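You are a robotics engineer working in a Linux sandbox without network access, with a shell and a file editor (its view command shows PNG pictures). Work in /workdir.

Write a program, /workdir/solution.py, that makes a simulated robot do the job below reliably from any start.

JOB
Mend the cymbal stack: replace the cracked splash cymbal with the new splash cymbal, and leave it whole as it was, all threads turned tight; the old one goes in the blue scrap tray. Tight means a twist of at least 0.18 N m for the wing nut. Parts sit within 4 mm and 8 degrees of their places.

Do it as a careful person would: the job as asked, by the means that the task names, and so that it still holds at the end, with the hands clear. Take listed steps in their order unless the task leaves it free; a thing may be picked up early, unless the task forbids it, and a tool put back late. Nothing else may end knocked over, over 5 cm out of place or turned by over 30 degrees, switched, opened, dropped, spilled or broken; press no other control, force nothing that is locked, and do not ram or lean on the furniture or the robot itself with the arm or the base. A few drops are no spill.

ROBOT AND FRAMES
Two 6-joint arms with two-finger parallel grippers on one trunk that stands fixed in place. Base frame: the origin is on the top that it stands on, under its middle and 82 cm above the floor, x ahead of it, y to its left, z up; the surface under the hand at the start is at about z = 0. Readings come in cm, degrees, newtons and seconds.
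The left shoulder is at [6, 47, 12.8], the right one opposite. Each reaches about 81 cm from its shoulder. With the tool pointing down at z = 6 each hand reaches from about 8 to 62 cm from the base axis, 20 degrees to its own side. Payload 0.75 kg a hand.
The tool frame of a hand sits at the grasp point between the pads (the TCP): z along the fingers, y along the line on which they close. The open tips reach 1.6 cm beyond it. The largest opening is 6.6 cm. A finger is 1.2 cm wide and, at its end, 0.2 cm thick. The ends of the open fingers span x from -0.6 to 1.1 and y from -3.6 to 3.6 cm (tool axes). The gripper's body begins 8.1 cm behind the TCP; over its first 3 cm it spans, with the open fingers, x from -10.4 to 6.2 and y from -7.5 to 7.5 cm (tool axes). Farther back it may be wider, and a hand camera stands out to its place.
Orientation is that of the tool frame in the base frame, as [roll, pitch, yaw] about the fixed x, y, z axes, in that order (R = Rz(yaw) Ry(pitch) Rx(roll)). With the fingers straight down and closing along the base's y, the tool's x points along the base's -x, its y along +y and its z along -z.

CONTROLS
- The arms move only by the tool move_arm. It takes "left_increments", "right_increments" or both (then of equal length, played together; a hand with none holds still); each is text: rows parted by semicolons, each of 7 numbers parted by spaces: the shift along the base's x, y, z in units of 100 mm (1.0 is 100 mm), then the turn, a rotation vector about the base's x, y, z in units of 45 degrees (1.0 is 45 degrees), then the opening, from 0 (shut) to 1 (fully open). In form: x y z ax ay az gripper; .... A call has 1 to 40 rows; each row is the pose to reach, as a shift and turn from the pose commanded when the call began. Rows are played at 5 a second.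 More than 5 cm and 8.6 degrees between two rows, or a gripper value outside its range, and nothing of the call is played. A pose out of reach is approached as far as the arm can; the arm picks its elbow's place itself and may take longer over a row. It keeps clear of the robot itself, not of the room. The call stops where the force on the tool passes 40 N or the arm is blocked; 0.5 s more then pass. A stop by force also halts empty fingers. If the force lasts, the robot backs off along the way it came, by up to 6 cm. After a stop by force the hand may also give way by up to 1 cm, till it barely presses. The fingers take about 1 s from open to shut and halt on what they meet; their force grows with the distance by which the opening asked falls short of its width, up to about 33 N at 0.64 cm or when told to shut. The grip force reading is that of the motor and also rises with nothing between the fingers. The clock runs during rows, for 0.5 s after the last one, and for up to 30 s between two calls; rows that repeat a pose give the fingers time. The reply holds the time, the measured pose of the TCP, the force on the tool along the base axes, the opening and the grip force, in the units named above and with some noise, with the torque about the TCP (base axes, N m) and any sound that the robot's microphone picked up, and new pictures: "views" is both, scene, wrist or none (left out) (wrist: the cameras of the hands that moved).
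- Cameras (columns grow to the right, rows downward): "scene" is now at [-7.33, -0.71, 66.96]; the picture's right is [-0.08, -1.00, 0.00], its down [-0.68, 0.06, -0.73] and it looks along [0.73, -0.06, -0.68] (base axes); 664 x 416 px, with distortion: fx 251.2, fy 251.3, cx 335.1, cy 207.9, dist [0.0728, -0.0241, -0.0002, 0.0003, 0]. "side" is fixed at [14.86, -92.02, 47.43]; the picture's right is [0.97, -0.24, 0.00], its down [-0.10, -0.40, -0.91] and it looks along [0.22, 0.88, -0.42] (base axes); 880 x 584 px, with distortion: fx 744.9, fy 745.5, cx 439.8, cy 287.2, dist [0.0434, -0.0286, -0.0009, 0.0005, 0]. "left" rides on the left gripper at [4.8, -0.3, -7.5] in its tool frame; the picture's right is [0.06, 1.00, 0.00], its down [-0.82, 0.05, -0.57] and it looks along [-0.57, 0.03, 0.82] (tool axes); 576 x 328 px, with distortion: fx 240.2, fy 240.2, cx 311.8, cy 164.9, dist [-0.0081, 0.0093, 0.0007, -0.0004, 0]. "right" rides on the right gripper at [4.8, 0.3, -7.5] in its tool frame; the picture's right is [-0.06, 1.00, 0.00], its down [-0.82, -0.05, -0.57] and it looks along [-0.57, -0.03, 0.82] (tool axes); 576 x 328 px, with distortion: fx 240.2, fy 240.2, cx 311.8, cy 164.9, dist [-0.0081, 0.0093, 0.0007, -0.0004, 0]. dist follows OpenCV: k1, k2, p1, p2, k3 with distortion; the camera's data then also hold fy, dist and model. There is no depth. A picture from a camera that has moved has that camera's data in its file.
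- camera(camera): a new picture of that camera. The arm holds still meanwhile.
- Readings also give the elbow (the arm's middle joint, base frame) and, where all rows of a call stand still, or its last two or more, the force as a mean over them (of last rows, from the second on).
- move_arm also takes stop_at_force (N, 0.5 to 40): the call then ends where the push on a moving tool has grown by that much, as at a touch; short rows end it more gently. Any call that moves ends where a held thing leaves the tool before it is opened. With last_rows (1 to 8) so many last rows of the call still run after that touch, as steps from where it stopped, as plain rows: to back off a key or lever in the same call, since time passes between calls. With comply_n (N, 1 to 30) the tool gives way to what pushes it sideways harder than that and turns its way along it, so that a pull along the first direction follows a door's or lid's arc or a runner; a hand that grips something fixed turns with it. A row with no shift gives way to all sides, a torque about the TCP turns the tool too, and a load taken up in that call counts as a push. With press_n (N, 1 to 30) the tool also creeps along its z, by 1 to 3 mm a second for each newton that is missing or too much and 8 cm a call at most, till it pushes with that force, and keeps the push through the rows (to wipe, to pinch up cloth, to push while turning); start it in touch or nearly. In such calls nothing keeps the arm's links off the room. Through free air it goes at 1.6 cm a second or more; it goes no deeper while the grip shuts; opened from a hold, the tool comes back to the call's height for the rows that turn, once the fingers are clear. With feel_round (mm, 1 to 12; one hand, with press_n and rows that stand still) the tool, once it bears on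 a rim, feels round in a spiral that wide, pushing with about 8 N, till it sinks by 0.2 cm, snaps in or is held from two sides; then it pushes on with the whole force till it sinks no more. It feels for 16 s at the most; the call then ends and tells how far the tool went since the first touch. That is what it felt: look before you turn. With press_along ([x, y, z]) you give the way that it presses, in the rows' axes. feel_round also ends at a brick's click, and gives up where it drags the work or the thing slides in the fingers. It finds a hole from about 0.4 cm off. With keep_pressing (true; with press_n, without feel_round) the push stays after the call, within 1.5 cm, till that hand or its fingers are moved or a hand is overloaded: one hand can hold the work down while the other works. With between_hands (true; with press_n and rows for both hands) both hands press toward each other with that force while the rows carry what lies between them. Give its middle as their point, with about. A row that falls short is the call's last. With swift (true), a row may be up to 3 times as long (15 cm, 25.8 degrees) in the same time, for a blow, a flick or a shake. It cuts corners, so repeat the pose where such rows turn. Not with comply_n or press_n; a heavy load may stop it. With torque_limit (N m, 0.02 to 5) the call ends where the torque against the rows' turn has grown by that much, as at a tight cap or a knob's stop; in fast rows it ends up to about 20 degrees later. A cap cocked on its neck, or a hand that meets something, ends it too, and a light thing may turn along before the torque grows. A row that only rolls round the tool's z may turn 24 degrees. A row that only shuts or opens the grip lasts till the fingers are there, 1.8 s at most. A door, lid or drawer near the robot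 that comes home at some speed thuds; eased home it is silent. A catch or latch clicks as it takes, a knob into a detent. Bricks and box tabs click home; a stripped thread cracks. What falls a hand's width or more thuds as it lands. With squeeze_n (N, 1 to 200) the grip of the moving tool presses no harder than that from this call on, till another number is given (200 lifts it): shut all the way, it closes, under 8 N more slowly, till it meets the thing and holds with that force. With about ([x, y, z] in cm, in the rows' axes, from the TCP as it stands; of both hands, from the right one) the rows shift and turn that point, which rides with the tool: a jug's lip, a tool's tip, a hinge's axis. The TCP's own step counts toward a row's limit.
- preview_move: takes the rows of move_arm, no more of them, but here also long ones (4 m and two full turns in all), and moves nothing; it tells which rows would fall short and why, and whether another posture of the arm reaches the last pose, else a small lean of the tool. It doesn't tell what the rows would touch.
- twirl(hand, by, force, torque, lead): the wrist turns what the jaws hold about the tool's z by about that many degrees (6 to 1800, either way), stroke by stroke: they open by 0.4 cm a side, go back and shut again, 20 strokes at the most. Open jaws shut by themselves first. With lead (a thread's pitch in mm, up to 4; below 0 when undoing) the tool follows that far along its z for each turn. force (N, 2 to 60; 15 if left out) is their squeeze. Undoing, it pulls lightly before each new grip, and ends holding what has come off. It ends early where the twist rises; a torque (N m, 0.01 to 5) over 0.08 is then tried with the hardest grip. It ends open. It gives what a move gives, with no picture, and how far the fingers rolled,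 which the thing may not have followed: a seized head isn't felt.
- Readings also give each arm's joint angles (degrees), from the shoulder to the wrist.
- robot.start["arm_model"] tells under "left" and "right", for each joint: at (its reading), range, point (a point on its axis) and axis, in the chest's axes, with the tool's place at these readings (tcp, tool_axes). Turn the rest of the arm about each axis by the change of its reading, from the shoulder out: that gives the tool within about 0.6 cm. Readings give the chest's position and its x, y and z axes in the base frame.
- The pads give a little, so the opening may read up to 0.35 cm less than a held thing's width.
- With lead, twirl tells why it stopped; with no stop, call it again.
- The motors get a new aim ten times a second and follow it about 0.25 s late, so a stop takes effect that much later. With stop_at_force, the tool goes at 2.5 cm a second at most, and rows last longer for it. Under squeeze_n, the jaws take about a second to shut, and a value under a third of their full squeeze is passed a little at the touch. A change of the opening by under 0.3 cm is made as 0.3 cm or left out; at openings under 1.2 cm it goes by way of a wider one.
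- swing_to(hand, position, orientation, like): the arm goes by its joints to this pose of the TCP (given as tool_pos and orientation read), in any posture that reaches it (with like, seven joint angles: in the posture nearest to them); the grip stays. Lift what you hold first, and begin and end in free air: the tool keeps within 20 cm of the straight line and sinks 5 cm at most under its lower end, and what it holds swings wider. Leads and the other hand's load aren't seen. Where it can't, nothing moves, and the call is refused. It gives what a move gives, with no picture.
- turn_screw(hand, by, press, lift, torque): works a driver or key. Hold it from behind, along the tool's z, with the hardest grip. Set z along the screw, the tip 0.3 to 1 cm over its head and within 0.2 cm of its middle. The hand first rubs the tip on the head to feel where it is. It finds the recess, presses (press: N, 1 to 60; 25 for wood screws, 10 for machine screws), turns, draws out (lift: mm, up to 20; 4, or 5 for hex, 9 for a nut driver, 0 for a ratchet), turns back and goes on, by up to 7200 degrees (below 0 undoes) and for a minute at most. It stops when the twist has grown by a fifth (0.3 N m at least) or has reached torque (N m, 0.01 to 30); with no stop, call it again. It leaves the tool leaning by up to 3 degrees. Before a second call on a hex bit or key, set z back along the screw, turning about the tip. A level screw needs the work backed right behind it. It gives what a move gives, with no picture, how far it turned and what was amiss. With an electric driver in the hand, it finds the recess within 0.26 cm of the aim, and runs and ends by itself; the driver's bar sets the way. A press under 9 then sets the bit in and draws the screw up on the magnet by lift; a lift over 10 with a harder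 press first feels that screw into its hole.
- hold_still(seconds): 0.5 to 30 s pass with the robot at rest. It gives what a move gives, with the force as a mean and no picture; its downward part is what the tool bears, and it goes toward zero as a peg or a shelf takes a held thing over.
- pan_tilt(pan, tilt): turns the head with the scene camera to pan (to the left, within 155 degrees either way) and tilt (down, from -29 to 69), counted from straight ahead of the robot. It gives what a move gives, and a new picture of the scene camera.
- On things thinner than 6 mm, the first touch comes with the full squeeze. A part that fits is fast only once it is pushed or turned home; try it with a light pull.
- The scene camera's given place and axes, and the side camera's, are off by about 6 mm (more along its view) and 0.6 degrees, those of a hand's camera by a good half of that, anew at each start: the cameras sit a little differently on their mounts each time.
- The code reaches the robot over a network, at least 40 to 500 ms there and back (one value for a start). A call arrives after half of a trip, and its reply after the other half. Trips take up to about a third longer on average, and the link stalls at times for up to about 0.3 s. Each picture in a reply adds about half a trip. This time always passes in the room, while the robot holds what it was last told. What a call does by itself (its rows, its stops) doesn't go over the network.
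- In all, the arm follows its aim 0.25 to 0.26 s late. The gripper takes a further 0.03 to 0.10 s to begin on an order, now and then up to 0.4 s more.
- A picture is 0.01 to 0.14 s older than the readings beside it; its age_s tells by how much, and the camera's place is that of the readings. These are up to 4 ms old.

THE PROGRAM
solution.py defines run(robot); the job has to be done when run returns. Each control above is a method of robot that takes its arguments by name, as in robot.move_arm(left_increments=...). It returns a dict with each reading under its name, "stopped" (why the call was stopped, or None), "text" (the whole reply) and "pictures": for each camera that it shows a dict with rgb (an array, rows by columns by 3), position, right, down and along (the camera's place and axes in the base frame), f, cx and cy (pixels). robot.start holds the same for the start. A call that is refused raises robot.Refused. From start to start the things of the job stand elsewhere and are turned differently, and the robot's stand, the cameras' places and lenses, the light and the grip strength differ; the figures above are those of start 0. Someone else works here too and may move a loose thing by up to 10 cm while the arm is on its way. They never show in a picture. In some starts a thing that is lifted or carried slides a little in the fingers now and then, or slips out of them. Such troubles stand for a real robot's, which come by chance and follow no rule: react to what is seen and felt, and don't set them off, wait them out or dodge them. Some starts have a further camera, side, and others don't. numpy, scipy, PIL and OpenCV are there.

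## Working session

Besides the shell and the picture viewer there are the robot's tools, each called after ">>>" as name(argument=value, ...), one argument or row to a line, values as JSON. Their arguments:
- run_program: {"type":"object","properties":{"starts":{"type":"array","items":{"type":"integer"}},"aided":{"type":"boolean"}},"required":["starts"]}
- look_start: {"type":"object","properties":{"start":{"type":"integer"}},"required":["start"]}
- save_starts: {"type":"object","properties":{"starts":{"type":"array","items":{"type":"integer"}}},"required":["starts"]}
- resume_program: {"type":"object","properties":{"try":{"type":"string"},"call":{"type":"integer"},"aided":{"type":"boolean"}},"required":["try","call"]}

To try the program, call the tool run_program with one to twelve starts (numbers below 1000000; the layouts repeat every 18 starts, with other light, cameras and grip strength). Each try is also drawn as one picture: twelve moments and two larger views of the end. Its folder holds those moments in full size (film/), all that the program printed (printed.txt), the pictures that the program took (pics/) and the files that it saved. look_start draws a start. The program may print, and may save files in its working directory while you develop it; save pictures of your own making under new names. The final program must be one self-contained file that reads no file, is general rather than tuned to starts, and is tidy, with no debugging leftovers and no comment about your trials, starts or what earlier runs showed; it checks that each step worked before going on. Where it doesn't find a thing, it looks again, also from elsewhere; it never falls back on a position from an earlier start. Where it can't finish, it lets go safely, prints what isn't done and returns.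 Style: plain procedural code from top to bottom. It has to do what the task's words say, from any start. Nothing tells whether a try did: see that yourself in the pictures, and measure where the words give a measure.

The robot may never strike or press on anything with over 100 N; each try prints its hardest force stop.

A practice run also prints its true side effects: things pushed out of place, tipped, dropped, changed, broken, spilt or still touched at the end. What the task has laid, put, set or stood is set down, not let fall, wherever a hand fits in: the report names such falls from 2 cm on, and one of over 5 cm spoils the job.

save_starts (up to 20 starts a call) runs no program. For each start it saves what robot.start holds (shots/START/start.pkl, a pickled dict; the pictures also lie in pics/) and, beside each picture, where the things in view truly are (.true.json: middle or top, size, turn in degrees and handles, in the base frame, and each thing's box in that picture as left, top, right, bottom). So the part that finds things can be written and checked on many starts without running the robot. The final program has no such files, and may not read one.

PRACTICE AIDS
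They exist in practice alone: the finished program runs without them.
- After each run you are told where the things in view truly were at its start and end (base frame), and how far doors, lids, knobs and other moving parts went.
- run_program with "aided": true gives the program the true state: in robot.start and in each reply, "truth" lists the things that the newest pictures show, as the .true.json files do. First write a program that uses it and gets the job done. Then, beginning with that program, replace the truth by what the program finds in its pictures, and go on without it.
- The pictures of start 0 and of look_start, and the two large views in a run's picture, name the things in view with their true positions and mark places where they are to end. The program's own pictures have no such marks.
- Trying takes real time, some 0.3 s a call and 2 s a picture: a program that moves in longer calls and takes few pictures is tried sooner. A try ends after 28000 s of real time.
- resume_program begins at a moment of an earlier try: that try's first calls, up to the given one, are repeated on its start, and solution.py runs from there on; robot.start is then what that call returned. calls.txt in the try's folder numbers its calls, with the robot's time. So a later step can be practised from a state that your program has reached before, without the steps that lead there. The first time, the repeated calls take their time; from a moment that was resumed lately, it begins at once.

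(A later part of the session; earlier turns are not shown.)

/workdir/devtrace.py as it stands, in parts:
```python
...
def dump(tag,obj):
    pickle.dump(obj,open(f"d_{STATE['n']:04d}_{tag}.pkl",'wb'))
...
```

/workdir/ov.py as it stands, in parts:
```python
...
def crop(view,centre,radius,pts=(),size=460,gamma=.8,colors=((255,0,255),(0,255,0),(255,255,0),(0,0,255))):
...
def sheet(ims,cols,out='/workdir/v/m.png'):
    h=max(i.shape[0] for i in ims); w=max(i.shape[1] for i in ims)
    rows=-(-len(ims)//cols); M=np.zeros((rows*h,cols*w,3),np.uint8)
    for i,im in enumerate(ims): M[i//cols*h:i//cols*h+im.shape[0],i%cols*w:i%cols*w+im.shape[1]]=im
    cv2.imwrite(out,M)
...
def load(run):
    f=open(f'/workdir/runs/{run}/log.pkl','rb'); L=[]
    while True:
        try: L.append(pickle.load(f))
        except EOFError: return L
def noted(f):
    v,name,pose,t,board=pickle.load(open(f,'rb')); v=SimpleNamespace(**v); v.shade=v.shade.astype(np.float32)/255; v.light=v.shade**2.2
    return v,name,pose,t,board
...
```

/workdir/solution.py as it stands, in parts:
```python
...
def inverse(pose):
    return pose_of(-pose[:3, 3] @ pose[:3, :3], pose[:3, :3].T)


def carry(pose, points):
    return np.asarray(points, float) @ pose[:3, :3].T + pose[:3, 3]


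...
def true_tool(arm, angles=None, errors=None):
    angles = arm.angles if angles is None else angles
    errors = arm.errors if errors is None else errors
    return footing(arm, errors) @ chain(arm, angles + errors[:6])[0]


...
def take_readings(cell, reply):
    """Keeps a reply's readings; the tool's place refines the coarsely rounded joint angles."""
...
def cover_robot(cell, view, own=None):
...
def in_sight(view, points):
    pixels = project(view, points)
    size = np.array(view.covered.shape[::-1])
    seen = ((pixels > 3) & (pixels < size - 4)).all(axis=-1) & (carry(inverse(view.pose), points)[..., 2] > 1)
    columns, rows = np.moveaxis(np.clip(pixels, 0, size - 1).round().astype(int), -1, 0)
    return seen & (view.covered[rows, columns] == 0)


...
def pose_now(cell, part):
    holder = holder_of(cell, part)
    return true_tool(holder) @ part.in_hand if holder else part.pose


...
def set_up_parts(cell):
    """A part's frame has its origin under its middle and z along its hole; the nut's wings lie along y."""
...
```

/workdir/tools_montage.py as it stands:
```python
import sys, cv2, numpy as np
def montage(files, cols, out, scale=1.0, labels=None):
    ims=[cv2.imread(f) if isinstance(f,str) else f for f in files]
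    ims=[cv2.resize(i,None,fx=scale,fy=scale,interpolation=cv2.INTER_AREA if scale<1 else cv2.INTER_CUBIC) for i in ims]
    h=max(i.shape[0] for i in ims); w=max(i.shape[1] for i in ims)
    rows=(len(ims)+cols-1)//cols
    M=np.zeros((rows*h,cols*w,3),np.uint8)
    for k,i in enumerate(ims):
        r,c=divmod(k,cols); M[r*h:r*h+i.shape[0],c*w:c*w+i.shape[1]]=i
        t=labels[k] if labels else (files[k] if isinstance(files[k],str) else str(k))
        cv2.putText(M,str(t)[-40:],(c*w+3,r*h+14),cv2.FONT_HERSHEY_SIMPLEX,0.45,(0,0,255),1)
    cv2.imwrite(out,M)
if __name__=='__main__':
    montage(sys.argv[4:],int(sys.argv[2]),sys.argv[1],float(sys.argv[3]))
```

```bash
cd /workdir && cat src/d_see.py src/d_see_parts.py; cat ov.py
```

```text
# ------------------------------------------------------------------------------------ seeing

def given_pose(picture):
    return pose_of(picture["position"], axes_from(picture["along"], np.asarray(picture["right"], float)))


def view_of(picture, pose):
    shade = picture["rgb"].astype(np.float32) / 255
    return SimpleNamespace(
        pose=pose, focal=np.array([picture["f"], picture.get("fy", picture["f"])]),
        middle=np.array([picture["cx"], picture["cy"]]), lens=np.asarray(picture.get("dist", np.zeros(5)), float),
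        shade=cv2.GaussianBlur(shade, (0, 0), 0.7), light=cv2.GaussianBlur(shade ** 2.2, (0, 0), 0.7),
        covered=np.zeros(shade.shape[:2], np.uint8))


def project(view, points):
    x, y, z = np.moveaxis(carry(inverse(view.pose), points), -1, 0)
    x, y = x / np.maximum(z, 0.01), y / np.maximum(z, 0.01)
    k1, k2, p1, p2, k3 = view.lens
    r2 = np.minimum(x * x + y * y, 3.0)
    scale = 1 + r2 * (k1 + r2 * (k2 + r2 * k3))
    bent = [x * scale + 2 * p1 * x * y + p2 * (r2 + 2 * x * x), y * scale + p1 * (r2 + 2 * y * y) + 2 * p2 * x * y]
    return np.stack(bent, axis=-1) * view.focal + view.middle


def cover(view, points, margin):
    """Marks the part of the picture that these points span as not to be used."""
    points = points[carry(inverse(view.pose), points)[:, 2] > 0.8]
    if len(points) > 2:
        hull = cv2.convexHull(np.clip(project(view, points), -3000, 3000).round().astype(np.int32))
        cv2.fillConvexPoly(view.covered, hull, 1)
        cv2.polylines(view.covered, [hull], True, 1, 2 * margin)


def cover_robot(cell, view, own=None):
    for arm in cell.arms.values():
        tool = true_tool(arm)
        for side in (1, -1):
            cover(view, carry(tool, finger_points(arm.width, side)), 4 if arm is own else 2)
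        if arm is not own:
            cover(view, carry(tool, HAND_POINTS[:20]), 2)
            cover(view, carry(tool, HAND_POINTS[20:]), 2)
            joints = chain(arm, arm.angles)[1]
            box = 3.0 * np.array(list(product((-1, 1), repeat=3)))
            for first, last in ((1, 2), (2, 4)):
                cover(view, np.vstack([joints[first] + box, joints[last] + box]), 2)


def look(cell, name):
    """A new picture, with the camera's true pose as well as it is known."""
    picture = cell.robot.camera(camera=name)["pictures"][name]
    arm = cell.arms.get(name)
    if arm:
        read = given_pose(picture) @ inverse(arm.mount)
        miss = difference(read, chain(arm, arm.angles)[0])
        slope = jacobian(arm, arm.angles)
        arm.angles = arm.angles + np.linalg.solve(slope.T @ slope + 0.01 * np.eye(6), slope.T @ miss)
        view = view_of(picture, true_camera(arm, arm.angles, arm.errors))
        view.angles = arm.angles
    else:
        view = view_of(picture, cell.head_error @ given_pose(picture))
    cover_robot(cell, view, arm)
    return view


def sample(image, pixels):
    flat = pixels.reshape(-1, 2).astype(np.float32)
    padded = np.vstack([flat, np.zeros((-len(flat) % 1000, 2), np.float32)]).reshape(-1, 1000, 2)
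    values = cv2.remap(image, padded, None, cv2.INTER_LINEAR, borderMode=cv2.BORDER_CONSTANT)
    return values.reshape(len(padded) * 1000, -1)[:len(flat)].reshape(*pixels.shape[:-1], -1)


def in_sight(view, points):
    pixels = project(view, points)
    size = np.array(view.covered.shape[::-1])
    seen = ((pixels > 3) & (pixels < size - 4)).all(axis=-1) & (carry(inverse(view.pose), points)[..., 2] > 1)
    columns, rows = np.moveaxis(np.clip(pixels, 0, size - 1).round().astype(int), -1, 0)
    return seen & (view.covered[rows, columns] == 0)


# An outline is an array of points on edges, each paired with a point a little farther along.

def ring(pose, radius, height=0.0, count=90):
    angles = np.linspace(0, 2 * np.pi, count, endpoint=False)[:, None] + [0, 0.01 / radius]
    return carry(pose, np.stack([radius * np.cos(angles), radius * np.sin(angles), height + 0 * angles], axis=-1))


def segment(first, last, count):
    first, last = np.asarray(first, float), np.asarray(last, float)
    shares = (np.arange(count)[:, None] + 0.5) / count + [0, 0.01 / np.linalg.norm(last - first)]
    return first + shares[..., None] * (last - first)


def rectangle(pose, size, height, count):
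    x, y = size[0] / 2, size[1] / 2
    sides = [segment((x * s, -y * s, height), (x * s, y * s, height), count) for s in (1, -1)]
    sides += [segment((x * s, y * s, height), (-x * s, y * s, height), count) for s in (1, -1)]
    return carry(pose, np.vstack(sides))


def behind_disc(eye, points, pose, radius):
    eye, points = carry(inverse(pose), eye), carry(inverse(pose), points)
    share = -eye[2] / (points[:, 2] - eye[2] + 1e-9)
    hits = eye + share[:, None] * (points - eye)
    return (share > 0) & (share < 0.99) & (np.hypot(hits[:, 0], hits[:, 1]) < radius)


def behind_solid(eye, points, solid):
    rate = (points - eye) @ solid.planes[:, :3].T
    share = -(solid.planes[:, :3] @ eye + solid.planes[:, 3] + 0.04) / (rate + 1e-12)
    return np.where(rate < 0, share, 0).max(axis=1) < np.minimum(np.where(rate < 0, 1, share).min(axis=1), 1)


def behind_part(eye, points, part, pose):
    if part.is_cymbal:
        return behind_disc(eye, points, pose, part.radius) | behind_disc(
            eye, points, pose @ pose_of(UP * 0.7 * part.height), 3.2)
    eye, points = carry(inverse(pose), eye), carry(inverse(pose), points)
    return np.any([behind_solid(eye, points, solid) for solid in part.solids], axis=0)


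def unhidden(cell, view, outline, but=None):
    """Drops the points that lie behind a part."""
    for part in cell.parts:
        pose = pose_now(cell, part)
        if pose is not None and part is not but:
            outline = outline[~behind_part(view.pose[:3, 3], outline[:, 0], part, pose)]
    return outline


def silhouette(eye, solid):
    rays = solid.corners - eye
    flat = rays @ axes_from(rays.mean(axis=0), np.array([0.31, 0.57, 0.76]))
    loop = solid.corners[ConvexHull(flat[:, :2] / flat[:, 2:]).vertices]
    return np.vstack([segment(a, b, 1 + int(np.linalg.norm(b - a) / 0.25)) for a, b in zip(loop, np.roll(loop, 1, axis=0))])


def outline_of(view, part, pose):
    """The edges that the part would show at this pose."""
    if part.is_cymbal:
        return ring(pose, part.radius, count=150)
    eye = carry(inverse(pose), view.pose[:3, 3])
    edges = np.vstack([silhouette(eye, solid) for solid in part.solids] + [part.creases])
    edges = edges[np.sort(np.unique((edges[:, 0] / 0.08).round(), axis=0, return_index=True)[1])]
    return carry(pose, edges[~behind_part(eye, edges[:, 0], part, np.eye(4))])


def holder_of(cell, part):
    return next((arm for arm in cell.arms.values() if arm.held is part), None)


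def pose_now(cell, part):
    holder = holder_of(cell, part)
    return true_tool(holder) @ part.in_hand if holder else part.pose


def pixels_and_normals(view, outline):
    pixels = project(view, outline)
    along = pixels[..., 1, :] - pixels[..., 0, :]
    along /= np.linalg.norm(along, axis=-1, keepdims=True) + 1e-12
    return pixels[..., 0, :], along[..., ::-1] * [1, -1]


def edge_directions(view, blur):
    """Per pixel, the doubled direction of the edge there, as a vector of length up to 1."""
    tone = cv2.GaussianBlur(np.log(view.shade + 0.08), (0, 0), blur)
    gx, gy = cv2.Sobel(tone, -1, 1, 0) / 8, cv2.Sobel(tone, -1, 0, 1) / 8
    energy = (gx * gx + gy * gy).sum(axis=2)
    gain = np.minimum(np.sqrt(energy) * blur / 0.12, 1) / (energy + 1e-9) * (view.covered == 0)
    return np.dstack([(gx * gx - gy * gy).sum(axis=2) * gain, 2 * (gx * gy).sum(axis=2) * gain]).astype(np.float32)


def agreement(field, pixels, normals):
    """How well outlines (along the last axis) lie on edges of their own direction."""
    found = sample(field, pixels)
    x, y = normals[..., 0], normals[..., 1]
    along = found[..., 0] * (x * x - y * y) + found[..., 1] * 2 * x * y
    return (along + along * along / (np.linalg.norm(found, axis=-1) + 1e-6) - 0.5 * np.linalg.norm(found, axis=-1)).sum(-1)


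def moved_points(points, changes, pivot):
    """The points after each of many small motions."""
    turns = np.radians(changes[:, 3:]).reshape(-1, *[1] * (points.ndim - 1), 3)
    once = np.cross(turns, points - pivot)
    return points + changes[:, :3].reshape(turns.shape) + once + np.cross(turns, once) / 2


def search_outline(view, outline, spread, pivot):
    """The motion, among many likely ones, that lays the outline best on the picture's edges."""
    chance = np.random.default_rng(0)
    outline = outline[::max(1, len(outline) // 160)]
    root = np.linalg.cholesky(spread + 1e-8 * np.eye(6))
    draws = chance.normal(size=(2500, 6)) * 1.2
    for blur, width in ((3.5, 0.35), (2.5, 0.18), (2.0, 0.08), (1.5, 0)):
        scores = agreement(edge_directions(view, blur),
                           *pixels_and_normals(view, moved_points(outline, draws @ root.T, pivot)))
        best = draws[np.argsort(0.1 * (draws ** 2).sum(axis=1) - scores)[:25]]
        draws = np.vstack([best, np.repeat(best, 24, axis=0) + chance.normal(size=(600, 6)) * width])
    return root @ best[0]


def likeness(view, points):
    """Per pixel, how near its tint is to the one that these points have."""
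    tint = view.shade / (view.shade.sum(axis=2, keepdims=True) + 0.02)
    points = points[in_sight(view, points)]
    if len(points) < 5:
        return None
    off = tint - np.median(sample(tint, project(view, points)), axis=0)
    return cv2.erode(np.exp(-(off ** 2).sum(axis=2) / 0.06 ** 2), np.ones((3, 3)))


def nearest_edges(view, pixels, normals, reach, own=None):
    """The offset along each normal to the best edge within reach, and that edge's contrast.

    With own, a picture of likeness, only edges count that have this tint on their inner side.
    """
    offsets = np.arange(-reach - 1, reach + 1.01, 0.5)
    line = pixels[:, None] + offsets[:, None] * normals[:, None]
    beside = normals[:, None, ::-1] * [1, -1]
    light = sum(sample(view.light, line + k * beside) for k in (-1.2, 0, 1.2)) / 3
    steps = np.linalg.norm(light[:, 2:] - light[:, :-2], axis=2)
    contrast = steps / (np.linalg.norm(light[:, 1:-1], axis=2) + 0.02)
    if own is not None:
        inward = normals * np.sign(((pixels.mean(axis=0) - pixels) * normals).sum(axis=1, keepdims=True))
        contrast *= np.minimum(0.1 + 2 * sample(own, line[:, 1:-1] + 3 * inward[:, None])[..., 0], 1)
    peak = (steps[:, 1:-1] >= steps[:, :-2]) & (steps[:, 1:-1] >= steps[:, 2:])
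    merit = peak * (np.minimum(contrast, 0.2) + 0.1 * contrast)[:, 1:-1] * np.exp(-0.5 * (offsets[2:-2] / reach) ** 2)
    best, rows = merit.argmax(axis=1) + 1, np.arange(len(pixels))
    a, b, c = steps[rows, best - 1], steps[rows, best], steps[rows, best + 1]
    fine = np.clip(0.25 * (a - c) / np.minimum(a - 2 * b + c, -1e-9), -0.5, 0.5)
    return offsets[best + 1] + fine, contrast[rows, best] * (merit.max(axis=1) > 0)


def fit_outline(view, outline, spread, pivot, search=True, own=None):
    """Moves the outline onto the picture's edges; spread is the covariance of likely motions.

    Returns the motion, the information that the picture gives on it, and the share and the
    number of the visible points that then lie on an edge.
    """
    change = search_outline(view, outline, spread, pivot) if search and len(outline) else np.zeros(6)
    prior = np.linalg.inv(spread + 1e-8 * np.eye(6))
    for reach, tolerance in ((5, 2.0), (4, 1.5), (3, 1.0), (2, 0.6), (2, 0.4), (2, 0.4), (2, 0.4)):
        moved = carry(nudge(change, pivot), outline)
        moved = moved[in_sight(view, moved[:, 0])]
        if len(moved) < 12:
            return SimpleNamespace(motion=np.eye(4), information=np.zeros((6, 6)), share=0.0, count=0, miss=1.0)
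        pixels, normals = pixels_and_normals(view, moved)
        offsets, contrast = nearest_edges(view, pixels, normals, reach, own)
        nudged = project(view, moved_points(moved[:, 0], 1e-3 * np.eye(6), pivot + change[:3]))
        slope = ((nudged - pixels) * normals).sum(axis=2).T / 1e-3
        step = np.zeros(6)
        for _ in range(4):
            weights = np.minimum(contrast / 0.1, 1) ** 2 / (1 + ((offsets - slope @ step) / tolerance) ** 2) / tolerance
            information = slope.T @ (weights[:, None] * slope)
            step = np.linalg.solve(information + prior, slope.T @ (weights * offsets) - prior @ change)
        change = change + step
    on_edge = (np.abs(offsets) < 0.9) & (contrast > 0.05)
    return SimpleNamespace(motion=nudge(change, pivot), information=information, share=on_edge.mean(),
                           count=on_edge.sum(), miss=np.minimum(np.abs(offsets), 1).mean())


def spread_of(*sizes, axes=np.eye(3)):
    turn = np.kron(np.eye(2), axes)
    return turn @ np.diag(np.array(sizes, float) ** 2) @ turn.T


# ------------------------------------------------------------------------------------- the parts

def solid_of(corners):
    return SimpleNamespace(corners=corners, planes=np.unique(ConvexHull(corners).equations.round(4), axis=0))


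def drum(radius, low, high):
    count = 12 + 4 * int(radius * 4)
    return solid_of(np.vstack([ring(np.eye(4), radius, height, count)[:, 0] for height in (low, high)]))


def circles(*sizes):
    return np.vstack([ring(np.eye(4), radius, height, 12 + 4 * int(radius * 4)) for radius, height in sizes])


def cymbal(name, shape, seat):
    rings = ((1, 0, 18), (0.65, 0.3, 12), (0.3, 0.6, 6), (0.01, 1, 1))
    hull = np.vstack([ring(np.eye(4), out * shape.radius, up * shape.height, count)[:, 0] for out, up, count in rings])
    return SimpleNamespace(name=name, seat=seat, hull=hull, corners=hull, is_cymbal=True, entry=shape.height - 0.1,
                           **vars(shape))


def small_part(name, seat, solids, creases, squeeze):
    corners = np.vstack([solid.corners for solid in solids])
    radius, height = np.hypot(corners[:, 0], corners[:, 1]).max(), corners[:, 2].max()
    hull = np.vstack([ring(np.eye(4), radius, z, 6)[:, 0] for z in np.linspace(0, height, 4)])
    return SimpleNamespace(name=name, seat=seat, hull=hull, corners=corners, is_cymbal=False, entry=0.0, radius=radius,
                           height=height, solids=solids, creases=creases, squeeze=squeeze)


def squashed(part, share):
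    """The soft part as it looks when it is pressed to this share of its width."""
    solids = [solid_of(solid.corners * [1, share, 1]) for solid in part.solids]
    return small_part(part.name, part.seat, solids, part.creases * [1, share, 1], part.squeeze)


def set_up_parts(cell):
    """A part's frame has its origin under its middle and z along its hole; the nut's wings lie along y."""
    wings = [solid_of(np.array(list(product((-0.22, 0.22), (0.83 * y, 2.57 * y), (0.88, 2.7))))) for y in (1, -1)]
    cell.nut = small_part("wing nut", NUT_SEAT, [drum(1.6, 0, 0.5), drum(0.9, 0.5, 2.1)] + wings,
                          circles((0.9, 2.1), (0.435, 2.1), (1.6, 0.5), (1.6, 0), (0.435, 0)), squeeze=200)
    cell.felt = small_part("red felt", FELT_SEAT, [drum(1.7, 0, 2.4)],
                           circles((1.7, 0), (1.7, 2.4), (0.56, 0), (0.56, 2.4)), squeeze=2.5)
    cell.bell = cymbal("bell cymbal", BELL, BELL_RIM)
    cell.cracked = cymbal("cracked splash", SPLASH, SPLASH_RIM)
    cell.new = cymbal("new splash", SPLASH, SPLASH_RIM)
    cell.parts = [cell.nut, cell.bell, cell.felt, cell.cracked, cell.new]
    cell.order = [cell.new, cell.felt, cell.bell, cell.nut]
    cell.tight = False


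def on_board(cell, x, y, z):
    return cell.board @ pose_of((x, y, z))


def on_stand(cell, height):
    return on_board(cell, *cell.stand, height)


def lay_out(cell, board):
    """Puts all things where they belong on a board with this pose."""
    cell.board, cell.stand = board, np.zeros(2)
    cell.tray = on_board(cell, *TRAY_MIDDLE, 0)
    for part in cell.parts:
        part.pose = on_board(cell, *NEW_PEG, NEW_RIM) if part is cell.new else on_stand(cell, part.seat)
        part.last_pose = part.pose


def middle_of(part, pose):
    return carry(pose, UP * part.height / 2)


def entry_of(cell, part):
    """Where the rod enters the part, counted from the rod's foot."""
    return carry(inverse(on_stand(cell, 0)) @ pose_now(cell, part), UP * part.entry)


def round_rod(cell, part):
    x, y, z = entry_of(cell, part)
    return np.hypot(x, y) < 0.7 and 5 < z < ROD_TOP - 0.4


def on_rod(cell, part):
    return part.pose is not None and round_rod(cell, part)


def stack_of(cell):
    return sorted((part for part in cell.parts if on_rod(cell, part)), key=lambda part: part.seat)


def move_stand(cell, shift):
    """Notes that the loose stand has shifted on the board, with all that is on its rod."""
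    trace("STAND", cell.stand, shift)  #dev
    stack, cell.stand = stack_of(cell), cell.stand + shift
    for part in stack:
        part.pose = shifted(part.pose, -cell.board[:3, :2] @ entry_of(cell, part)[:2])


def lean_of(part):
    return angle_between(part.pose[:3, 2], UP)


def lies_on_something(cell, part):
    """Tells whether the nut or the felt has come to rest on a cymbal or in the tray."""
    return part.pose is not None and not on_rod(cell, part) and floor_under(cell, middle_of(part, part.pose)) > MAT_TOP


def in_tray(cell, part):
    if part.pose is None:
        return False
    pose = inverse(cell.tray) @ part.pose
    return np.abs(pose[:2, 3]).max() < 5 and pose[2, 3] < TRAY_FLOOR + 0.7 and angle_between(pose[:3, 2], UP) < 5


import sys,pickle,glob,numpy as np,cv2
sys.path.insert(0,'/workdir')
from tools_montage import montage
import solution as S
from solution import *
from types import SimpleNamespace
np.set_printoptions(precision=2,suppress=True,linewidth=200)
def cell_of(run,tag):
    f=(glob.glob(f'/workdir/runs/{run}*/c_{tag}.pkl')+glob.glob(f'/workdir/runs/{run}*/c_{tag}_*.pkl'))[0]
    return SimpleNamespace(**pickle.load(open(f,'rb'))[1])
def views(run,tag): return [pickle.load(open(f,'rb')) for f in sorted(glob.glob(f'/workdir/runs/{run}/d_*_{tag}.pkl'))]
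def crop(view,centre,radius,pts=(),size=460,gamma=.8,colors=((255,0,255),(0,255,0),(255,255,0),(0,0,255))):
    c=project(view,np.asarray(centre,float)); r=radius*view.focal[0]/carry(inverse(view.pose),centre)[2]
    k=size/(2*r); M=np.array([[k,0,size/2-k*c[0]],[0,k,size/2-k*c[1]]])
    im=cv2.warpAffine((np.clip(view.shade,0,1)**gamma*255).astype(np.uint8)[:,:,::-1].copy(),M,(size,size),flags=cv2.INTER_CUBIC)
    for i,P in enumerate(pts):
        P=np.asarray(P); P=P[:,0] if P.ndim==3 else P
        if len(P)==0: continue
        for u,v in project(view,P)*k+M[:,2]:
            if abs(u)<5000 and abs(v)<5000: cv2.circle(im,(int(round(u)),int(round(v))),1,colors[i%len(colors)],-1)
    return im
def sheet(ims,cols,out='/workdir/v/m.png'):
    h=max(i.shape[0] for i in ims); w=max(i.shape[1] for i in ims)
    rows=-(-len(ims)//cols); M=np.zeros((rows*h,cols*w,3),np.uint8)
    for i,im in enumerate(ims): M[i//cols*h:i//cols*h+im.shape[0],i%cols*w:i%cols*w+im.shape[1]]=im
    cv2.imwrite(out,M)
def triangulate(vs,pixels):
    A=np.zeros((3,3));b=np.zeros(3)
    for v,p in zip(vs,pixels):
        d=ray_through(v,p); P=np.eye(3)-np.outer(d,d); A+=P; b+=P@v.pose[:3,3]
    return np.linalg.solve(A,b)
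def uncrop(view,centre,radius,px,size=460):
    c=project(view,np.asarray(centre,float)); r=radius*view.focal[0]/carry(inverse(view.pose),centre)[2]
    return c+(np.asarray(px,float)%size-size/2)*2*r/size
def load(run):
    f=open(f'/workdir/runs/{run}/log.pkl','rb'); L=[]
    while True:
        try: L.append(pickle.load(f))
        except EOFError: return L
def noted(f):
    v,name,pose,t,board=pickle.load(open(f,'rb')); v=SimpleNamespace(**v); v.shade=v.shade.astype(np.float32)/255; v.light=v.shade**2.2
    return v,name,pose,t,board
def show_notes(files,cols=4,size=340,whole=False):
    c=SimpleNamespace(); set_up_parts(c); ims=[]
    for f in files:
        v,name,pose,t,board=noted(f); part=next(p for p in c.parts if p.name==name)
        if pose is None or whole:
            im=(np.clip(v.shade,0,1)**.8*255).astype(np.uint8)[:,:,::-1].copy()
            if pose is not None:
                for u,w in project(v,outline_of(v,part,pose)[:,0]): cv2.circle(im,(int(u),int(w)),1,(255,0,255),-1)
            im=cv2.resize(im,(size,size*im.shape[0]//im.shape[1]),interpolation=cv2.INTER_AREA)
        else: im=crop(v,carry(pose,UP*part.height/2),part.radius*1.45,[outline_of(v,part,pose)],size)
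        cv2.putText(im,'/'.join(f.split('/')[-2:])[4:-4],(3,12),0,.42,(255,255,255),1); ims.append(im)
    sheet(ims,cols)

def ray_through(view, pixel):
    flat = cv2.undistortPoints(((np.asarray(pixel, float) - view.middle) / view.focal).reshape(1, 1, 2),
                               np.eye(3), view.lens)
    return view.pose[:3, :3] @ unit(np.r_[flat.ravel(), 1])


def point_at_height(view, pixel, height):
    ray = ray_through(view, pixel)
    return view.pose[:3, 3] + ray * (height - view.pose[2, 3]) / ray[2]
```

```bash
cd /workdir && cat src/c_room.py; cat devtrace.py | head -120
```

```text
# ---------------------------------------------------------------------- keeping clear of things

# Points on the hand's surface in the tool frame: rail, cameras and wrist.
HAND_POINTS = np.array(
    [(x, y, z) for x in (-2.4, 2.4) for y in (-7.5, -3.7, 0, 3.7, 7.5) for z in (-7.9, -10.9)]
    + [(x, y, z) for x in (-10.4, -7) for y in (-2.5, 2.5) for z in (-9, -14.5)]
    + [(6.2, y, z) for y in (-1.3, 1.3) for z in (-7, -10)]
    + [(x, y, z) for x in (-3.2, 3.2) for y in (-3, 3) for z in (-14, -18, -22)], float)
# Sections through a finger: z, the span along x, and the thickness outward from the pad.
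FINGER_SECTIONS = np.array([(-6.2, -2.4, 2.6, 2.5), (-4.2, -2.0, 3.0, 2.5), (-1.5, -1.4, 1.8, 1.3), (1.7, -0.45, 0.95, 0.25)])
FINGER = np.array([(np.interp(z, *FINGER_SECTIONS.T[[0, x]]), out * np.interp(z, *FINGER_SECTIONS.T[[0, 3]]), z)
                   for z in np.arange(1.7, -6.4, -0.8) for x in (1, 2) for out in (0, 1)])


def finger_points(width, side):
    return (FINGER + [0, width / 2, 0]) * [1, side, 1]


def both_fingers(width):
    return np.vstack([finger_points(width, 1), finger_points(width, -1)])


def cylinder_gap(points, middle, radius, low, high):
    across = np.hypot(points[:, 0] - middle[0], points[:, 1] - middle[1]) - radius
    along = np.maximum(low - points[:, 2], points[:, 2] - high)
    return np.where((across > 0) & (along > 0), np.hypot(across, along), np.maximum(across, along))


def rod_gap(points, first, last, radius):
    share = np.clip((points - first) @ (last - first) / np.sum((last - first) ** 2), 0, 1)
    return np.linalg.norm(points - first - share[:, None] * (last - first), axis=1) - radius


def faces_of(part, local):
    """The heights of the part's lower and upper faces at these points of its own frame."""
    if not part.is_cymbal:
        return 0.0, part.height
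    out = np.hypot(local[..., 0], local[..., 1])
    cone = np.clip(part.radius - out, 0, part.radius - DOME_RADIUS) * np.tan(np.radians(part.slope))
    return cone, np.maximum(cone + 0.2, np.interp(out, [2.5, DOME_RADIUS + 1], [part.height, 0]))


def part_gap(part, points):
    local = carry(inverse(part.pose), points)
    return cylinder_gap(local, (0, 0), part.radius, *faces_of(part, local))


def hand_points(arm, tool, fingers=True):
    points = [HAND_POINTS]
    if fingers:
        points.append(both_fingers(max(arm.width, 6.6 * arm.opening)))
        if arm.held:
            points.append(carry(arm.held.in_hand, arm.held.hull))
    return carry(tool, np.vstack(points))


def things_gaps(cell, points, but=None):
    """How far each of these points stays from the stand, the pegs, the tray's walls and the parts."""
    local = carry(inverse(cell.board), points)
    gaps = [cylinder_gap(local, cell.stand, BASE_RADIUS, 0, BASE_TOP), cylinder_gap(local, cell.stand, 0.6, 0, ROD_TOP),
            cylinder_gap(local, NEW_PEG, 1.6, 0, 7.5), cylinder_gap(local, SPARE_PEG, 1.6, 0, 6.5)]
    x, y, z = carry(inverse(cell.tray), points).T
    gaps.append(np.maximum(np.abs(np.maximum(np.abs(x), np.abs(y)) - TRAY_WIDTH / 2 + 0.1) - 0.2, z - TRAY_TOP))
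    gaps += [part_gap(part, points) for part in cell.parts if part.pose is not None and part is not but]
    return np.min(gaps, axis=0)


def off_mat(cell, points):
    return (np.abs(carry(inverse(cell.board), points)[..., :2] - MAT_MIDDLE) - np.array(MAT_SIZE) / 2).max(axis=-1)


def resting_cymbals(cell):
    return [part for part in cell.parts if part.is_cymbal and part.pose is not None]


def floor_under(cell, points, but=None):
    """The height of what lies under these points: the table, the mat, the tray or a cymbal."""
    over_tray = np.abs(carry(inverse(cell.tray), points)[..., :2]).max(axis=-1) < TRAY_WIDTH / 2
    floor = np.where(over_tray, TRAY_FLOOR, np.where(off_mat(cell, points) < 0, MAT_TOP, 0.0))
    for part in resting_cymbals(cell):
        local = carry(inverse(part.pose), points)
        above = local[..., 2] - faces_of(part, local)[1]
        over = (np.hypot(local[..., 0], local[..., 1]) < part.radius) & (above > -0.3) & (part is not but)
        floor = np.where(over, np.maximum(floor, points[..., 2] - above), floor)
    return floor


def obstacle_gaps(cell, points):
    """How far each point stays from the things on the table, the leaflet, the wall, the mast and the arms' feet."""
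    x, y, z = carry(inverse(cell.board), points).T
    gaps = [things_gaps(cell, points), np.maximum.reduce([0.83 * (13 - x) + 0.55 * z, z - 27, np.abs(y) - 34]), 33 - x,
            rod_gap(points, np.zeros(3), cell.mast_top, 3.0), cylinder_gap(points, (0, 0), 5.5, 0, 9)]
    return np.min(gaps + [cylinder_gap(points, arm.points[0], 11, 0, 9) for arm in cell.arms.values()], axis=0)


def room_gap(cell, points):
    return min(obstacle_gaps(cell, points).min(), (points[:, 2] - MAT_TOP * (off_mat(cell, points) < 4)).min())


def clearance(cell, arm, angles, fingers=True):
    """The least room that the arm has at these angles; joints near a limit count as little room."""
    tool = true_tool(arm, angles)
    points = hand_points(arm, tool, fingers)
    joints = chain(arm, angles)[1]
    gaps = [room_gap(cell, points), room_gap(cell, joints[2:5]) - 3.5,
            rod_gap(points, joints[0], joints[1], 5.0).min(), rod_gap(points, joints[1], joints[2], 3.5).min(),
            (angles[4] - 12) / 2, (117 - angles[4]) / 2, (angles[2] - 20) / 2, (158 - angles[2]) / 2,
            (angles - arm.limits[:, 0]).min() / 2, (arm.limits[:, 1] - angles).min() / 2]
    other = other_arm(cell, arm)
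    joints = chain(other, other.angles)[1]
    gaps += [rod_gap(points, joints[i], joints[j], 4.5).min() for i, j in ((1, 2), (2, 4))]
    others = hand_points(other, true_tool(other), fingers)
    gaps.append(np.sqrt(((points[:, None] - others) ** 2).sum(axis=2).min()) - 2)
    return min(gaps)


def room_at(cell, arm, pose, fingers=True):
    """The arm's clearance with the tool at this pose; none if it is out of reach."""
    angles = angles_for(arm, pose)
    return 0.0 if angles is None else clearance(cell, arm, angles, fingers)


def other_arm(cell, arm):
    return cell.arms["left" if arm.name == "right" else "right"]


def line_is_clear(cell, arm, first, last, least):
    """The line keeps 2.5 cm of room; near an end, no less than that end has."""
    count = int(np.abs((last - first) * [1, 1, 1, 0.5, 0.5, 0.3]).max() / 2.5) + 2
    for k in sorted(range(1, count), key=lambda k: k % 4):
        wanted = min(2.5, least[0] - 0.2 + 0.3 * k, least[1] - 0.2 + 0.3 * (count - k))
        if clearance(cell, arm, first + (last - first) * k / count) < wanted:
            return False
    return True


def detours(arm, first, goal, width):
    """Postures that lie beside and above the direct way, the nearest first."""
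    chance = np.random.default_rng(0)
    ends = true_tool(arm, first), true_tool(arm, goal)
    vias = []
    for share in chance.uniform(-0.1, 1.1, 200):
        pose = between(*ends, share)
        aside = width * chance.normal([0, 0, 7, 0, 0, 0], [5, 5, 5, 12, 12, 12])
        vias.append(angles_for(arm, nudge(aside, pose[:3, 3]) @ pose))
        vias.append(first + (goal - first) * share + width * chance.normal([0, -8, -8, 0, 0, 0], 15))

    def length(via):
        place = true_tool(arm, via)[:3, 3]
        return sum(np.linalg.norm(place - end[:3, 3]) + 0.15 * np.linalg.norm(via - angles)
                   for end, angles in zip(ends, (first, goal)))

    return sorted((via for via in vias if via is not None), key=length)


def route(cell, arm, goal):
    """Corners in joint space of a clear way to the goal, or None."""
    first = arm.angles
    room = clearance(cell, arm, first), clearance(cell, arm, goal)
    if line_is_clear(cell, arm, first, goal, room):
        return [goal]
    ends = [[], []]
    for via in (via for width in (1, 2) for via in detours(arm, first, goal, width)):
        if clearance(cell, arm, via) < 3:
            continue
        reached = line_is_clear(cell, arm, first, via, (room[0], 3)), line_is_clear(cell, arm, via, goal, (3, room[1]))
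        if all(reached):
            return [via, goal]
        for end in (0, 1):
            if reached[end]:
                ends[end].append(via)
                for partner in ends[1 - end][:2] + ends[1 - end][2:][-2:]:
                    if line_is_clear(cell, arm, via, partner, (3, 3)):
                        return [via, partner, goal] if end == 0 else [partner, via, goal]
    return None


def travel(cell, arm, pose, opening=None):
    """Takes the tool to the pose by a clear way."""
    for _ in range(3):
        if not arm.in_step:
            get_in_step(cell, arm)
        goal = angles_for(arm, pose)
        corners = None if goal is None else route(cell, arm, goal)
        if corners is None:
            trace("no route", arm.angles, goal, clearance(cell, arm, arm.angles), goal is not None and clearance(cell, arm, goal))  #dev
            break
        step = 2.0 if arm.held else 3.0
        path = sum((in_rows(arm, a, b, step) for a, b in zip([arm.angles] + corners, corners)), [])
        stopped = play(cell, arm, path, opening)
        if not stopped and np.linalg.norm(true_tool(arm)[:3, 3] - pose[:3, 3]) < 1.5:
            return
    raise Missed(f"the {arm.name} arm finds no clear way")


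import pickle, copy, numpy as np, cv2
np.set_printoptions(precision=2,suppress=True,linewidth=200)
__all__=['trace','Logged','truth_of','snap','dump']
STATE={'n':0,'f':None,'t':0,'truth':{},'k':0}
def fmt(v):
    if isinstance(v,np.ndarray): return np.array2string(v.astype(float),precision=2,suppress_small=True,max_line_width=400).replace('\n','')
    if isinstance(v,(float,np.floating)): return f'{v:.2f}'
    return str(v)
def trace(*a,**k):
    if STATE['f'] is None: STATE['f']=open('trace.txt','w')
    print(STATE['n'],f"t{STATE['t']:.0f}",*[fmt(v) for v in a],*[f'{n}={fmt(v)}' for n,v in k.items()],file=STATE['f'],flush=True)
def truth_of(name): return STATE['truth'].get(name)
def dump(tag,obj):
    pickle.dump(obj,open(f"d_{STATE['n']:04d}_{tag}.pkl",'wb'))
def snap(tag,view,pixels=None):
    im=(np.clip(view.shade,0,1)[:,:,::-1]*255).astype(np.uint8); im=cv2.resize(im,None,fx=2,fy=2,interpolation=cv2.INTER_CUBIC)
    if pixels is not None:
        for u,v in np.reshape(pixels,(-1,2)):
            if abs(u)<3000 and abs(v)<3000: cv2.circle(im,(int(round(2*u+.5)),int(round(2*v+.5))),1,(255,0,255),-1)
    STATE['k']+=1; cv2.imwrite(f"s_{STATE['n']:04d}_{STATE['k']}_{tag}.jpg",im)
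class Logged:
    def __init__(s,robot):
        s._r=robot; s.start=robot.start; s.Refused=robot.Refused
        s._f=open('log.pkl','wb'); s._dump('start',{},robot.start)
    def _dump(s,name,kw,r):
        d={k:v for k,v in r.items() if k!='pictures'}
        d['pictures']={c:{a:b for a,b in p.items() if a!='rgb'} for c,p in r.get('pictures',{}).items()}
        STATE['t']=r.get('time_s',STATE['t'])
        if 'left_joint angles' in r: STATE['q']=(r['left_joint angles'],r['right_joint angles'])
        if r.get('pictures'):
            for t in r.get('truth') or []: STATE['truth'][t['name']]=t
        if r.get('stopped'): trace('STOPPED',name,r['stopped'])
        extra=[l for l in r['text'].splitlines() if not l.startswith(('left_','right_','chest','head','time_s','taken','left joints allow','right joints allow'))]
        if extra and not r.get('stopped'): trace('TEXT',name,' | '.join(extra)[:400])
        pickle.dump((STATE['n'],name,kw,d),s._f); s._f.flush()
    def __getattr__(s,name):
        def call(**kw):
            STATE['n']+=1
            r=getattr(s._r,name)(**kw); s._dump(name,kw,r); return r
        return call
__all__+=['checkpoint','restore']
def checkpoint(cell,tag):
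    d={k:v for k,v in vars(cell).items() if k not in('robot','reply')}
    if tag=='step':
        return pickle.dump((STATE['n'],d,STATE['q'],STATE.get('S')),open(f"c_{STATE['n']}_{STATE['t']:.1f}.pkl",'wb'))
    pickle.dump((STATE['n'],d),open(f"c_{tag}.pkl",'wb')); trace('CHECKPOINT',tag)
__all__+=['resumed']
def resumed(cell):
    import glob
    start=cell.robot.start
    if start['time_s']<1: return False
    found=[pickle.load(open(f,'rb')) for f in sorted(glob.glob("/workdir/runs/*/c_[0-9]*_*.pkl"))[::-1] if -.3<start['time_s']-float(f.split('_')[-1][:-4])<3]
    n,d,q,S=min(found,key=lambda c:round(sum(np.abs(c[1]['arms'][h].angles-np.array(a)[[0,1,3,4,5,6]]).sum() for h,a in zip(('left','right'),STATE['q']))))
    STATE['n']=n
    if S is not None: STATE['S']=S
    vars(cell).update(d); cell.reply=start
    vars(cell).setdefault('stand',np.zeros(2)); vars(cell).setdefault('tight',False); vars(cell).setdefault('order',[cell.new,cell.felt,cell.bell,cell.nut])
    import sys
    G=sys._getframe(1).f_globals; fresh=type(cell)(); G['set_up_parts'](fresh)
    for old,new in zip(cell.parts,fresh.parts):
        vars(old).update(vars(new))
        if not hasattr(old,'last_pose'): old.last_pose=G['pose_of'](old.last_place)
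    return True
def restore(robot,run,tag):
    from types import SimpleNamespace
    n,d=pickle.load(open(f"/workdir/runs/{run}/c_{tag}.pkl",'rb')); STATE['n']=n
    return SimpleNamespace(robot=Logged(robot),reply=robot.start,**d)
__all__+=['note']
NAMES={'wing nut':'wing nut','red felt':'thick felt','bell cymbal':'bell cymbal','cracked splash':'cracked splash cymbal','new splash':'new splash cymbal'}
def note(cell,tag,view,part,pose):
    t=STATE['truth'].get(NAMES[part.name]); st=STATE['truth'].get('cymbal stand')
    if 'S' not in STATE and st: STATE['S']=np.array([*st['centre'][:2],0])
    if t and 'S' in STATE:
        true=np.array(t['centre'])-STATE['S']
        est=None if pose is None else pose[:3,3]+pose[:3,2]*(part.height/2+.02)-cell.board[:3,3]
        trace('NOTE',tag,part.name,'true',true,'tilt',t.get('tilt'),'yaw',t.get('yaw'),'err',None if est is None else est-true)
    v=dict(vars(view)); v['shade']=(v['shade']*255).round().astype(np.uint8); del v['light']
    STATE['k']+=1
    pickle.dump((v,part.name,pose,t,cell.board),open(f"n_{STATE['n']:04d}_{STATE['k']}_{tag}.pkl",'wb'))
```

```bash
cd /workdir && cat > /tmp/data.py <<'EOF'
import sys,os,time; sys.path.insert(0,'/workdir'); os.chdir('/tmp')
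from ov import *
import solution as S
def cases(runs):
  for run in runs:
    L={n:d for n,name,kw,d in load(run.split('/')[-1])}
    cps={int(f.split('/c_')[1].split('_')[0]):f for f in glob.glob(run+'/c_[0-9]*')}
    if not cps: continue
    for f in sorted(glob.glob(run+'/n_*again*')):
        n=int(f.split('/n_')[1][:4])
        ks=[c for c in cps if c<n]
        if not ks: continue
        cell=SimpleNamespace(**pickle.load(open(cps[max(ks)],'rb'))[1])
        if all(pose_now(cell,p) is not None for p in cell.parts): continue
        v,name,pose,t,board=noted(f)
        ms=[m for m in L if m<=n and 'left_joint angles' in L[m]]
        if not ms: ms=[m for m in L if 'left_joint angles' in L[m]][:1]
        vars(cell).setdefault('stand',np.zeros(2))
        take_readings(cell,L[max(ms)])
        fresh=SimpleNamespace(); set_up_parts(fresh)
        for a,b in zip(cell.parts,fresh.parts): vars(a).update(vars(b))
        part=next(p for p in cell.parts if p.name==name)
        if pose_now(cell,part) is not None or v.shade.shape[1]!=576 or t is None: continue
        v.covered[:]=0; cover_robot(cell,v,min(cell.arms.values(),key=lambda a:np.linalg.norm(true_tool(a)[:3,3]-v.pose[:3,3])))
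        st=[t for d in L.values() for t in d.get('truth') or [] if t['name']=='cymbal stand']
        S0=np.array(st[0]['centre'])*[1,1,0]
        true=np.array(t['centre'])-S0
        yield run.split('/')[-1],n,cell,v,part,carry(cell.board,true),t
if __name__=='__main__':
    out=[]
    for c in cases(sorted(glob.glob('/workdir/runs/06[3-9]*')+glob.glob('/workdir/runs/07*')+glob.glob('/workdir/runs/05*')+glob.glob('/workdir/runs/06[01]*'))):
        run,n,cell,v,part,true,t=c
        print(run,n,part.name,carry(inverse(cell.board),true).round(1),t['tilt'],'vis',bool(in_sight(v,true)),'d %.0f'%np.linalg.norm(true-v.pose[:3,3]))
        out.append(c)
    pickle.dump(out,open('/tmp/cases.pkl','wb'))
EOF
./mk; python /tmp/data.py 2>&1 | tail -130 | cut -c1-100
```

```text
069_start139 255 red felt [-9.2  0.2  7.6] 9 vis True d 29
069_start139 257 red felt [-9.2  0.2  7.6] 9 vis True d 28
069_start139 261 red felt [-9.2  0.2  7.6] 9 vis False d 16
069_start139 263 red felt [-9.2  0.2  7.6] 9 vis True d 45
069_start139 265 red felt [-9.2  0.2  7.6] 9 vis True d 25
069_start139 267 red felt [-9.2  0.2  7.6] 9 vis False d 14
069_start139 269 red felt [-9.2  0.2  7.6] 9 vis False d 39
069_start140 154 wing nut [-5.7  1.1 10.9] 11 vis True d 32
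069_start140 158 wing nut [-5.7  1.1 10.9] 11 vis False d 10
069_start140 161 wing nut [-5.7  1.1 10.9] 11 vis True d 17
069_start140 165 wing nut [-5.7  1.1 10.9] 11 vis False d 27
069_start140 167 wing nut [-5.7  1.1 10.9] 11 vis False d 20
069_start140 169 wing nut [-5.7  1.1 10.9] 11 vis True d 31
069_start140 171 wing nut [-5.7  1.1 10.9] 11 vis False d 25
069_start140 173 wing nut [-5.7  1.1 10.9] 11 vis False d 19
069_start140 177 wing nut [-5.7  1.1 10.9] 11 vis True d 27
069_start140 179 wing nut [-5.7  1.1 10.9] 11 vis False d 24
069_start140 181 wing nut [-5.7  1.1 10.9] 11 vis False d 14
069_start140 185 wing nut [-5.7  1.1 10.9] 11 vis True d 45
069_start140 188 wing nut [-5.7  1.1 10.9] 11 vis True d 17
069_start140 190 wing nut [-5.7  1.1 10.9] 11 vis True d 16
069_start140 192 wing nut [-5.7  1.1 10.9] 11 vis True d 44
069_start140 194 wing nut [-5.7  1.1 10.9] 11 vis False d 22
069_start140 196 wing nut [-5.7  1.1 10.9] 11 vis True d 24
069_start140 198 wing nut [-5.7  1.1 10.9] 11 vis False d 21
069_start140 201 wing nut [-5.7  1.1 10.9] 11 vis False d 28
069_start140 205 wing nut [-5.7  1.1 10.9] 11 vis False d 39
069_start140 207 wing nut [-5.7  1.1 10.9] 11 vis True d 23
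069_start140 211 wing nut [-5.7  1.1 10.9] 11 vis False d 35
069_start140 213 wing nut [-5.7  1.1 10.9] 11 vis False d 26
069_start141 176 red felt [-13.4   0.2   2. ] 0 vis True d 27
069_start141 178 red felt [-13.4   0.2   2. ] 0 vis True d 16
069_start142 165 bell cymbal [-6.1  7.7  4.8] 27 vis True d 26
069_start142 174 bell cymbal [-6.1  7.7  4.8] 27 vis True d 31
069_start142 178 bell cymbal [-6.1  7.7  4.8] 27 vis True d 25
069_start142 183 bell cymbal [-6.1  7.7  4.8] 27 vis True d 26
069_start142 186 bell cymbal [-6.1  7.7  4.8] 27 vis True d 23
069_start142 188 bell cymbal [-6.1  7.7  4.8] 27 vis True d 23
069_start142 191 bell cymbal [-6.1  7.7  4.8] 27 vis True d 37
069_start142 196 bell cymbal [-6.1  7.7  4.8] 27 vis True d 26
069_start142 199 bell cymbal [-6.1  7.7  4.8] 27 vis True d 54
069_start142 201 bell cymbal [-6.1  7.7  4.8] 27 vis True d 34
069_start142 207 bell cymbal [-6.1  7.7  4.8] 27 vis True d 41
069_start142 209 bell cymbal [-6.1  7.7  4.8] 27 vis True d 34
069_start142 211 bell cymbal [-6.1  7.7  4.8] 27 vis False d 29
069_start142 214 bell cymbal [-6.1  7.7  4.8] 27 vis False d 32
069_start142 220 bell cymbal [-6.1  7.7  4.8] 27 vis False d 46
069_start142 224 bell cymbal [-6.1  7.7  4.8] 27 vis False d 66
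069_start142 227 bell cymbal [-6.1  7.7  4.8] 27 vis False d 35
069_start142 229 bell cymbal [-6.1  7.7  4.8] 27 vis False d 28
069_start142 231 bell cymbal [-6.1  7.7  4.8] 27 vis False d 19
069_start143 157 wing nut [-9.9 -1.1  2.2] 0 vis True d 33
069_start143 160 wing nut [-9.9 -1.1  2.2] 0 vis True d 18
069_start143 246 red felt [-9.8 -9.8  2. ] 0 vis True d 29
069_start143 249 red felt [-9.8 -9.8  2. ] 0 vis True d 15
069_start143 340 wing nut [-14.7 -10.5   2.2] 0 vis True d 25
069_start143 342 wing nut [-14.7 -10.5   2.2] 0 vis False d 28
069_start143 344 wing nut [-14.7 -10.5   2.2] 0 vis False d 20
069_start143 346 wing nut [-14.7 -10.5   2.2] 0 vis True d 28
069_start143 348 wing nut [-14.7 -10.5   2.2] 0 vis True d 16
069_start143 350 wing nut [-14.7 -10.5   2.2] 0 vis True d 28
069_start143 352 wing nut [-14.7 -10.5   2.2] 0 vis True d 17
069_start144 274 wing nut [-9.1 -1.4  2.2] 0 vis True d 32
069_start144 276 wing nut [-9.1 -1.4  2.2] 0 vis True d 19
069_start145 158 wing nut [-13.1  -9.2   1.9] 114 vis True d 29
069_start145 160 wing nut [-13.1  -9.2   1.9] 114 vis True d 18
069_start145 301 wing nut [ 3.8 49.5  1.1] 114 vis True d 28
069_start145 303 wing nut [ 3.8 49.5  1.1] 114 vis True d 18
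070_start144 274 wing nut [-9.1 -1.4  2.2] 0 vis True d 33
070_start144 276 wing nut [-9.1 -1.4  2.2] 0 vis True d 20
070_start144 279 wing nut [-9.1 -1.4  2.2] 0 vis True d 19
070_start144 281 wing nut [-9.1 -1.4  2.2] 0 vis True d 31
070_start144 283 wing nut [-9.1 -1.4  2.2] 0 vis True d 26
070_start144 285 wing nut [-9.1 -1.4  2.2] 0 vis True d 28
070_start144 287 wing nut [-9.1 -1.4  2.2] 0 vis True d 32
070_start144 289 wing nut [-9.1 -1.4  2.2] 0 vis True d 21
070_start144 291 wing nut [-9.1 -1.4  2.2] 0 vis True d 19
070_start144 293 wing nut [-9.1 -1.4  2.2] 0 vis True d 35
070_start144 295 wing nut [-9.1 -1.4  2.2] 0 vis False d 24
070_start144 297 wing nut [-9.1 -1.4  2.2] 0 vis False d 31
070_start144 299 wing nut [-9.1 -1.4  2.2] 0 vis True d 31
070_start144 301 wing nut [-9.1 -1.4  2.2] 0 vis False d 21
070_start144 303 wing nut [-9.1 -1.4  2.2] 0 vis True d 25
070_start144 306 wing nut [-9.1 -1.4  2.2] 0 vis True d 30
070_start144 308 wing nut [-9.1 -1.4  2.2] 0 vis False d 26
070_start144 310 wing nut [-9.1 -1.4  2.2] 0 vis True d 28
070_start144 312 wing nut [-9.1 -1.4  2.2] 0 vis True d 29
070_start144 314 wing nut [-9.1 -1.4  2.2] 0 vis True d 18
071_start140 154 wing nut [-5.7  1.1 10.9] 11 vis True d 33
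071_start140 157 wing nut [-5.7  1.1 10.9] 11 vis True d 17
071_start140 159 wing nut [-5.7  1.1 10.9] 11 vis True d 16
071_start140 161 wing nut [-5.7  1.1 10.9] 11 vis True d 24
071_start140 163 wing nut [-5.7  1.1 10.9] 11 vis True d 19
071_start140 165 wing nut [-5.7  1.1 10.9] 11 vis True d 18
071_start140 169 wing nut [-5.7  1.1 10.9] 11 vis False d 28
071_start140 173 wing nut [-5.7  1.1 10.9] 11 vis False d 26
071_start140 175 wing nut [-5.7  1.1 10.9] 11 vis False d 12
071_start140 178 wing nut [-5.7  1.1 10.9] 11 vis True d 23
071_start140 181 wing nut [-5.7  1.1 10.9] 11 vis True d 25
071_start140 183 wing nut [-5.7  1.1 10.9] 11 vis True d 22
071_start140 185 wing nut [-5.7  1.1 10.9] 11 vis True d 29
071_start140 188 wing nut [-5.7  1.1 10.9] 11 vis False d 14
071_start140 192 wing nut [-5.7  1.1 10.9] 11 vis False d 14
071_start140 194 wing nut [-5.7  1.1 10.9] 11 vis True d 27
071_start140 196 wing nut [-5.7  1.1 10.9] 11 vis True d 18
071_start140 198 wing nut [-5.7  1.1 10.9] 11 vis True d 17
071_start140 200 wing nut [-5.7  1.1 10.9] 11 vis False d 25
071_start140 203 wing nut [-5.7  1.1 10.9] 11 vis False d 10
071_start140 206 wing nut [-5.7  1.1 10.9] 11 vis True d 20
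071_start140 209 wing nut [-5.7  1.1 10.9] 11 vis True d 43
071_start140 212 wing nut [-5.7  1.1 10.9] 11 vis False d 16
071_start140 214 wing nut [-5.7  1.1 10.9] 11 vis True d 17
071_start140 216 wing nut [-5.7  1.1 10.9] 11 vis True d 42
071_start140 218 wing nut [-5.7  1.1 10.9] 11 vis False d 20
071_start140 221 wing nut [-5.7  1.1 10.9] 11 vis False d 21
071_start140 224 wing nut [-5.7  1.1 10.9] 11 vis False d 19
071_start140 227 wing nut [-5.7  1.1 10.9] 11 vis False d 29
071_start140 231 wing nut [-5.7  1.1 10.9] 11 vis False d 37
071_start140 233 wing nut [-5.7  1.1 10.9] 11 vis False d 22
071_start140 235 wing nut [-5.7  1.1 10.9] 11 vis True d 25
071_start140 239 wing nut [-5.7  1.1 10.9] 11 vis False d 33
071_start140 241 wing nut [-5.7  1.1 10.9] 11 vis False d 19
071_start140 244 wing nut [-5.7  1.1 10.9] 11 vis False d 22
071_start140 246 wing nut [-5.7  1.1 10.9] 11 vis True d 27
071_start140 248 wing nut [-5.7  1.1 10.9] 11 vis True d 19
072_start139 251 red felt [-9.2  0.2  7.6] 9 vis False d 22
072_start139 253 red felt [-9.2  0.2  7.6] 9 vis True d 28
072_start139 255 red felt [-9.2  0.2  7.6] 9 vis True d 17
073_start136 299 wing nut [-6.9 -4.2  2.2] 0 vis True d 25
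073_start136 301 wing nut [-6.9 -4.2  2.2] 0 vis True d 19
```

```bash
cd /workdir && cat > /tmp/v1.py <<'EOF'
import sys,os; sys.path.insert(0,'/workdir'); os.chdir('/tmp')
from ov import *
C=pickle.load(open('/tmp/cases.pkl','rb'))
ims=[];seen=set()
for run,n,cell,v,part,true,t in C:
    if part.name!='wing nut' or not in_sight(v,true): continue
    d=np.linalg.norm(true-v.pose[:3,3])
    if d>36: continue
    im=crop(v,true,5,[],170); cv2.putText(im,f'{run[:3]}_{run[9:]}:{n} {d:.0f}',(2,10),0,.36,(0,255,255),1); ims.append(im)
print(len(ims)); sheet(ims[-80:],10)
EOF
python /tmp/v1.py
```

```text
123
```

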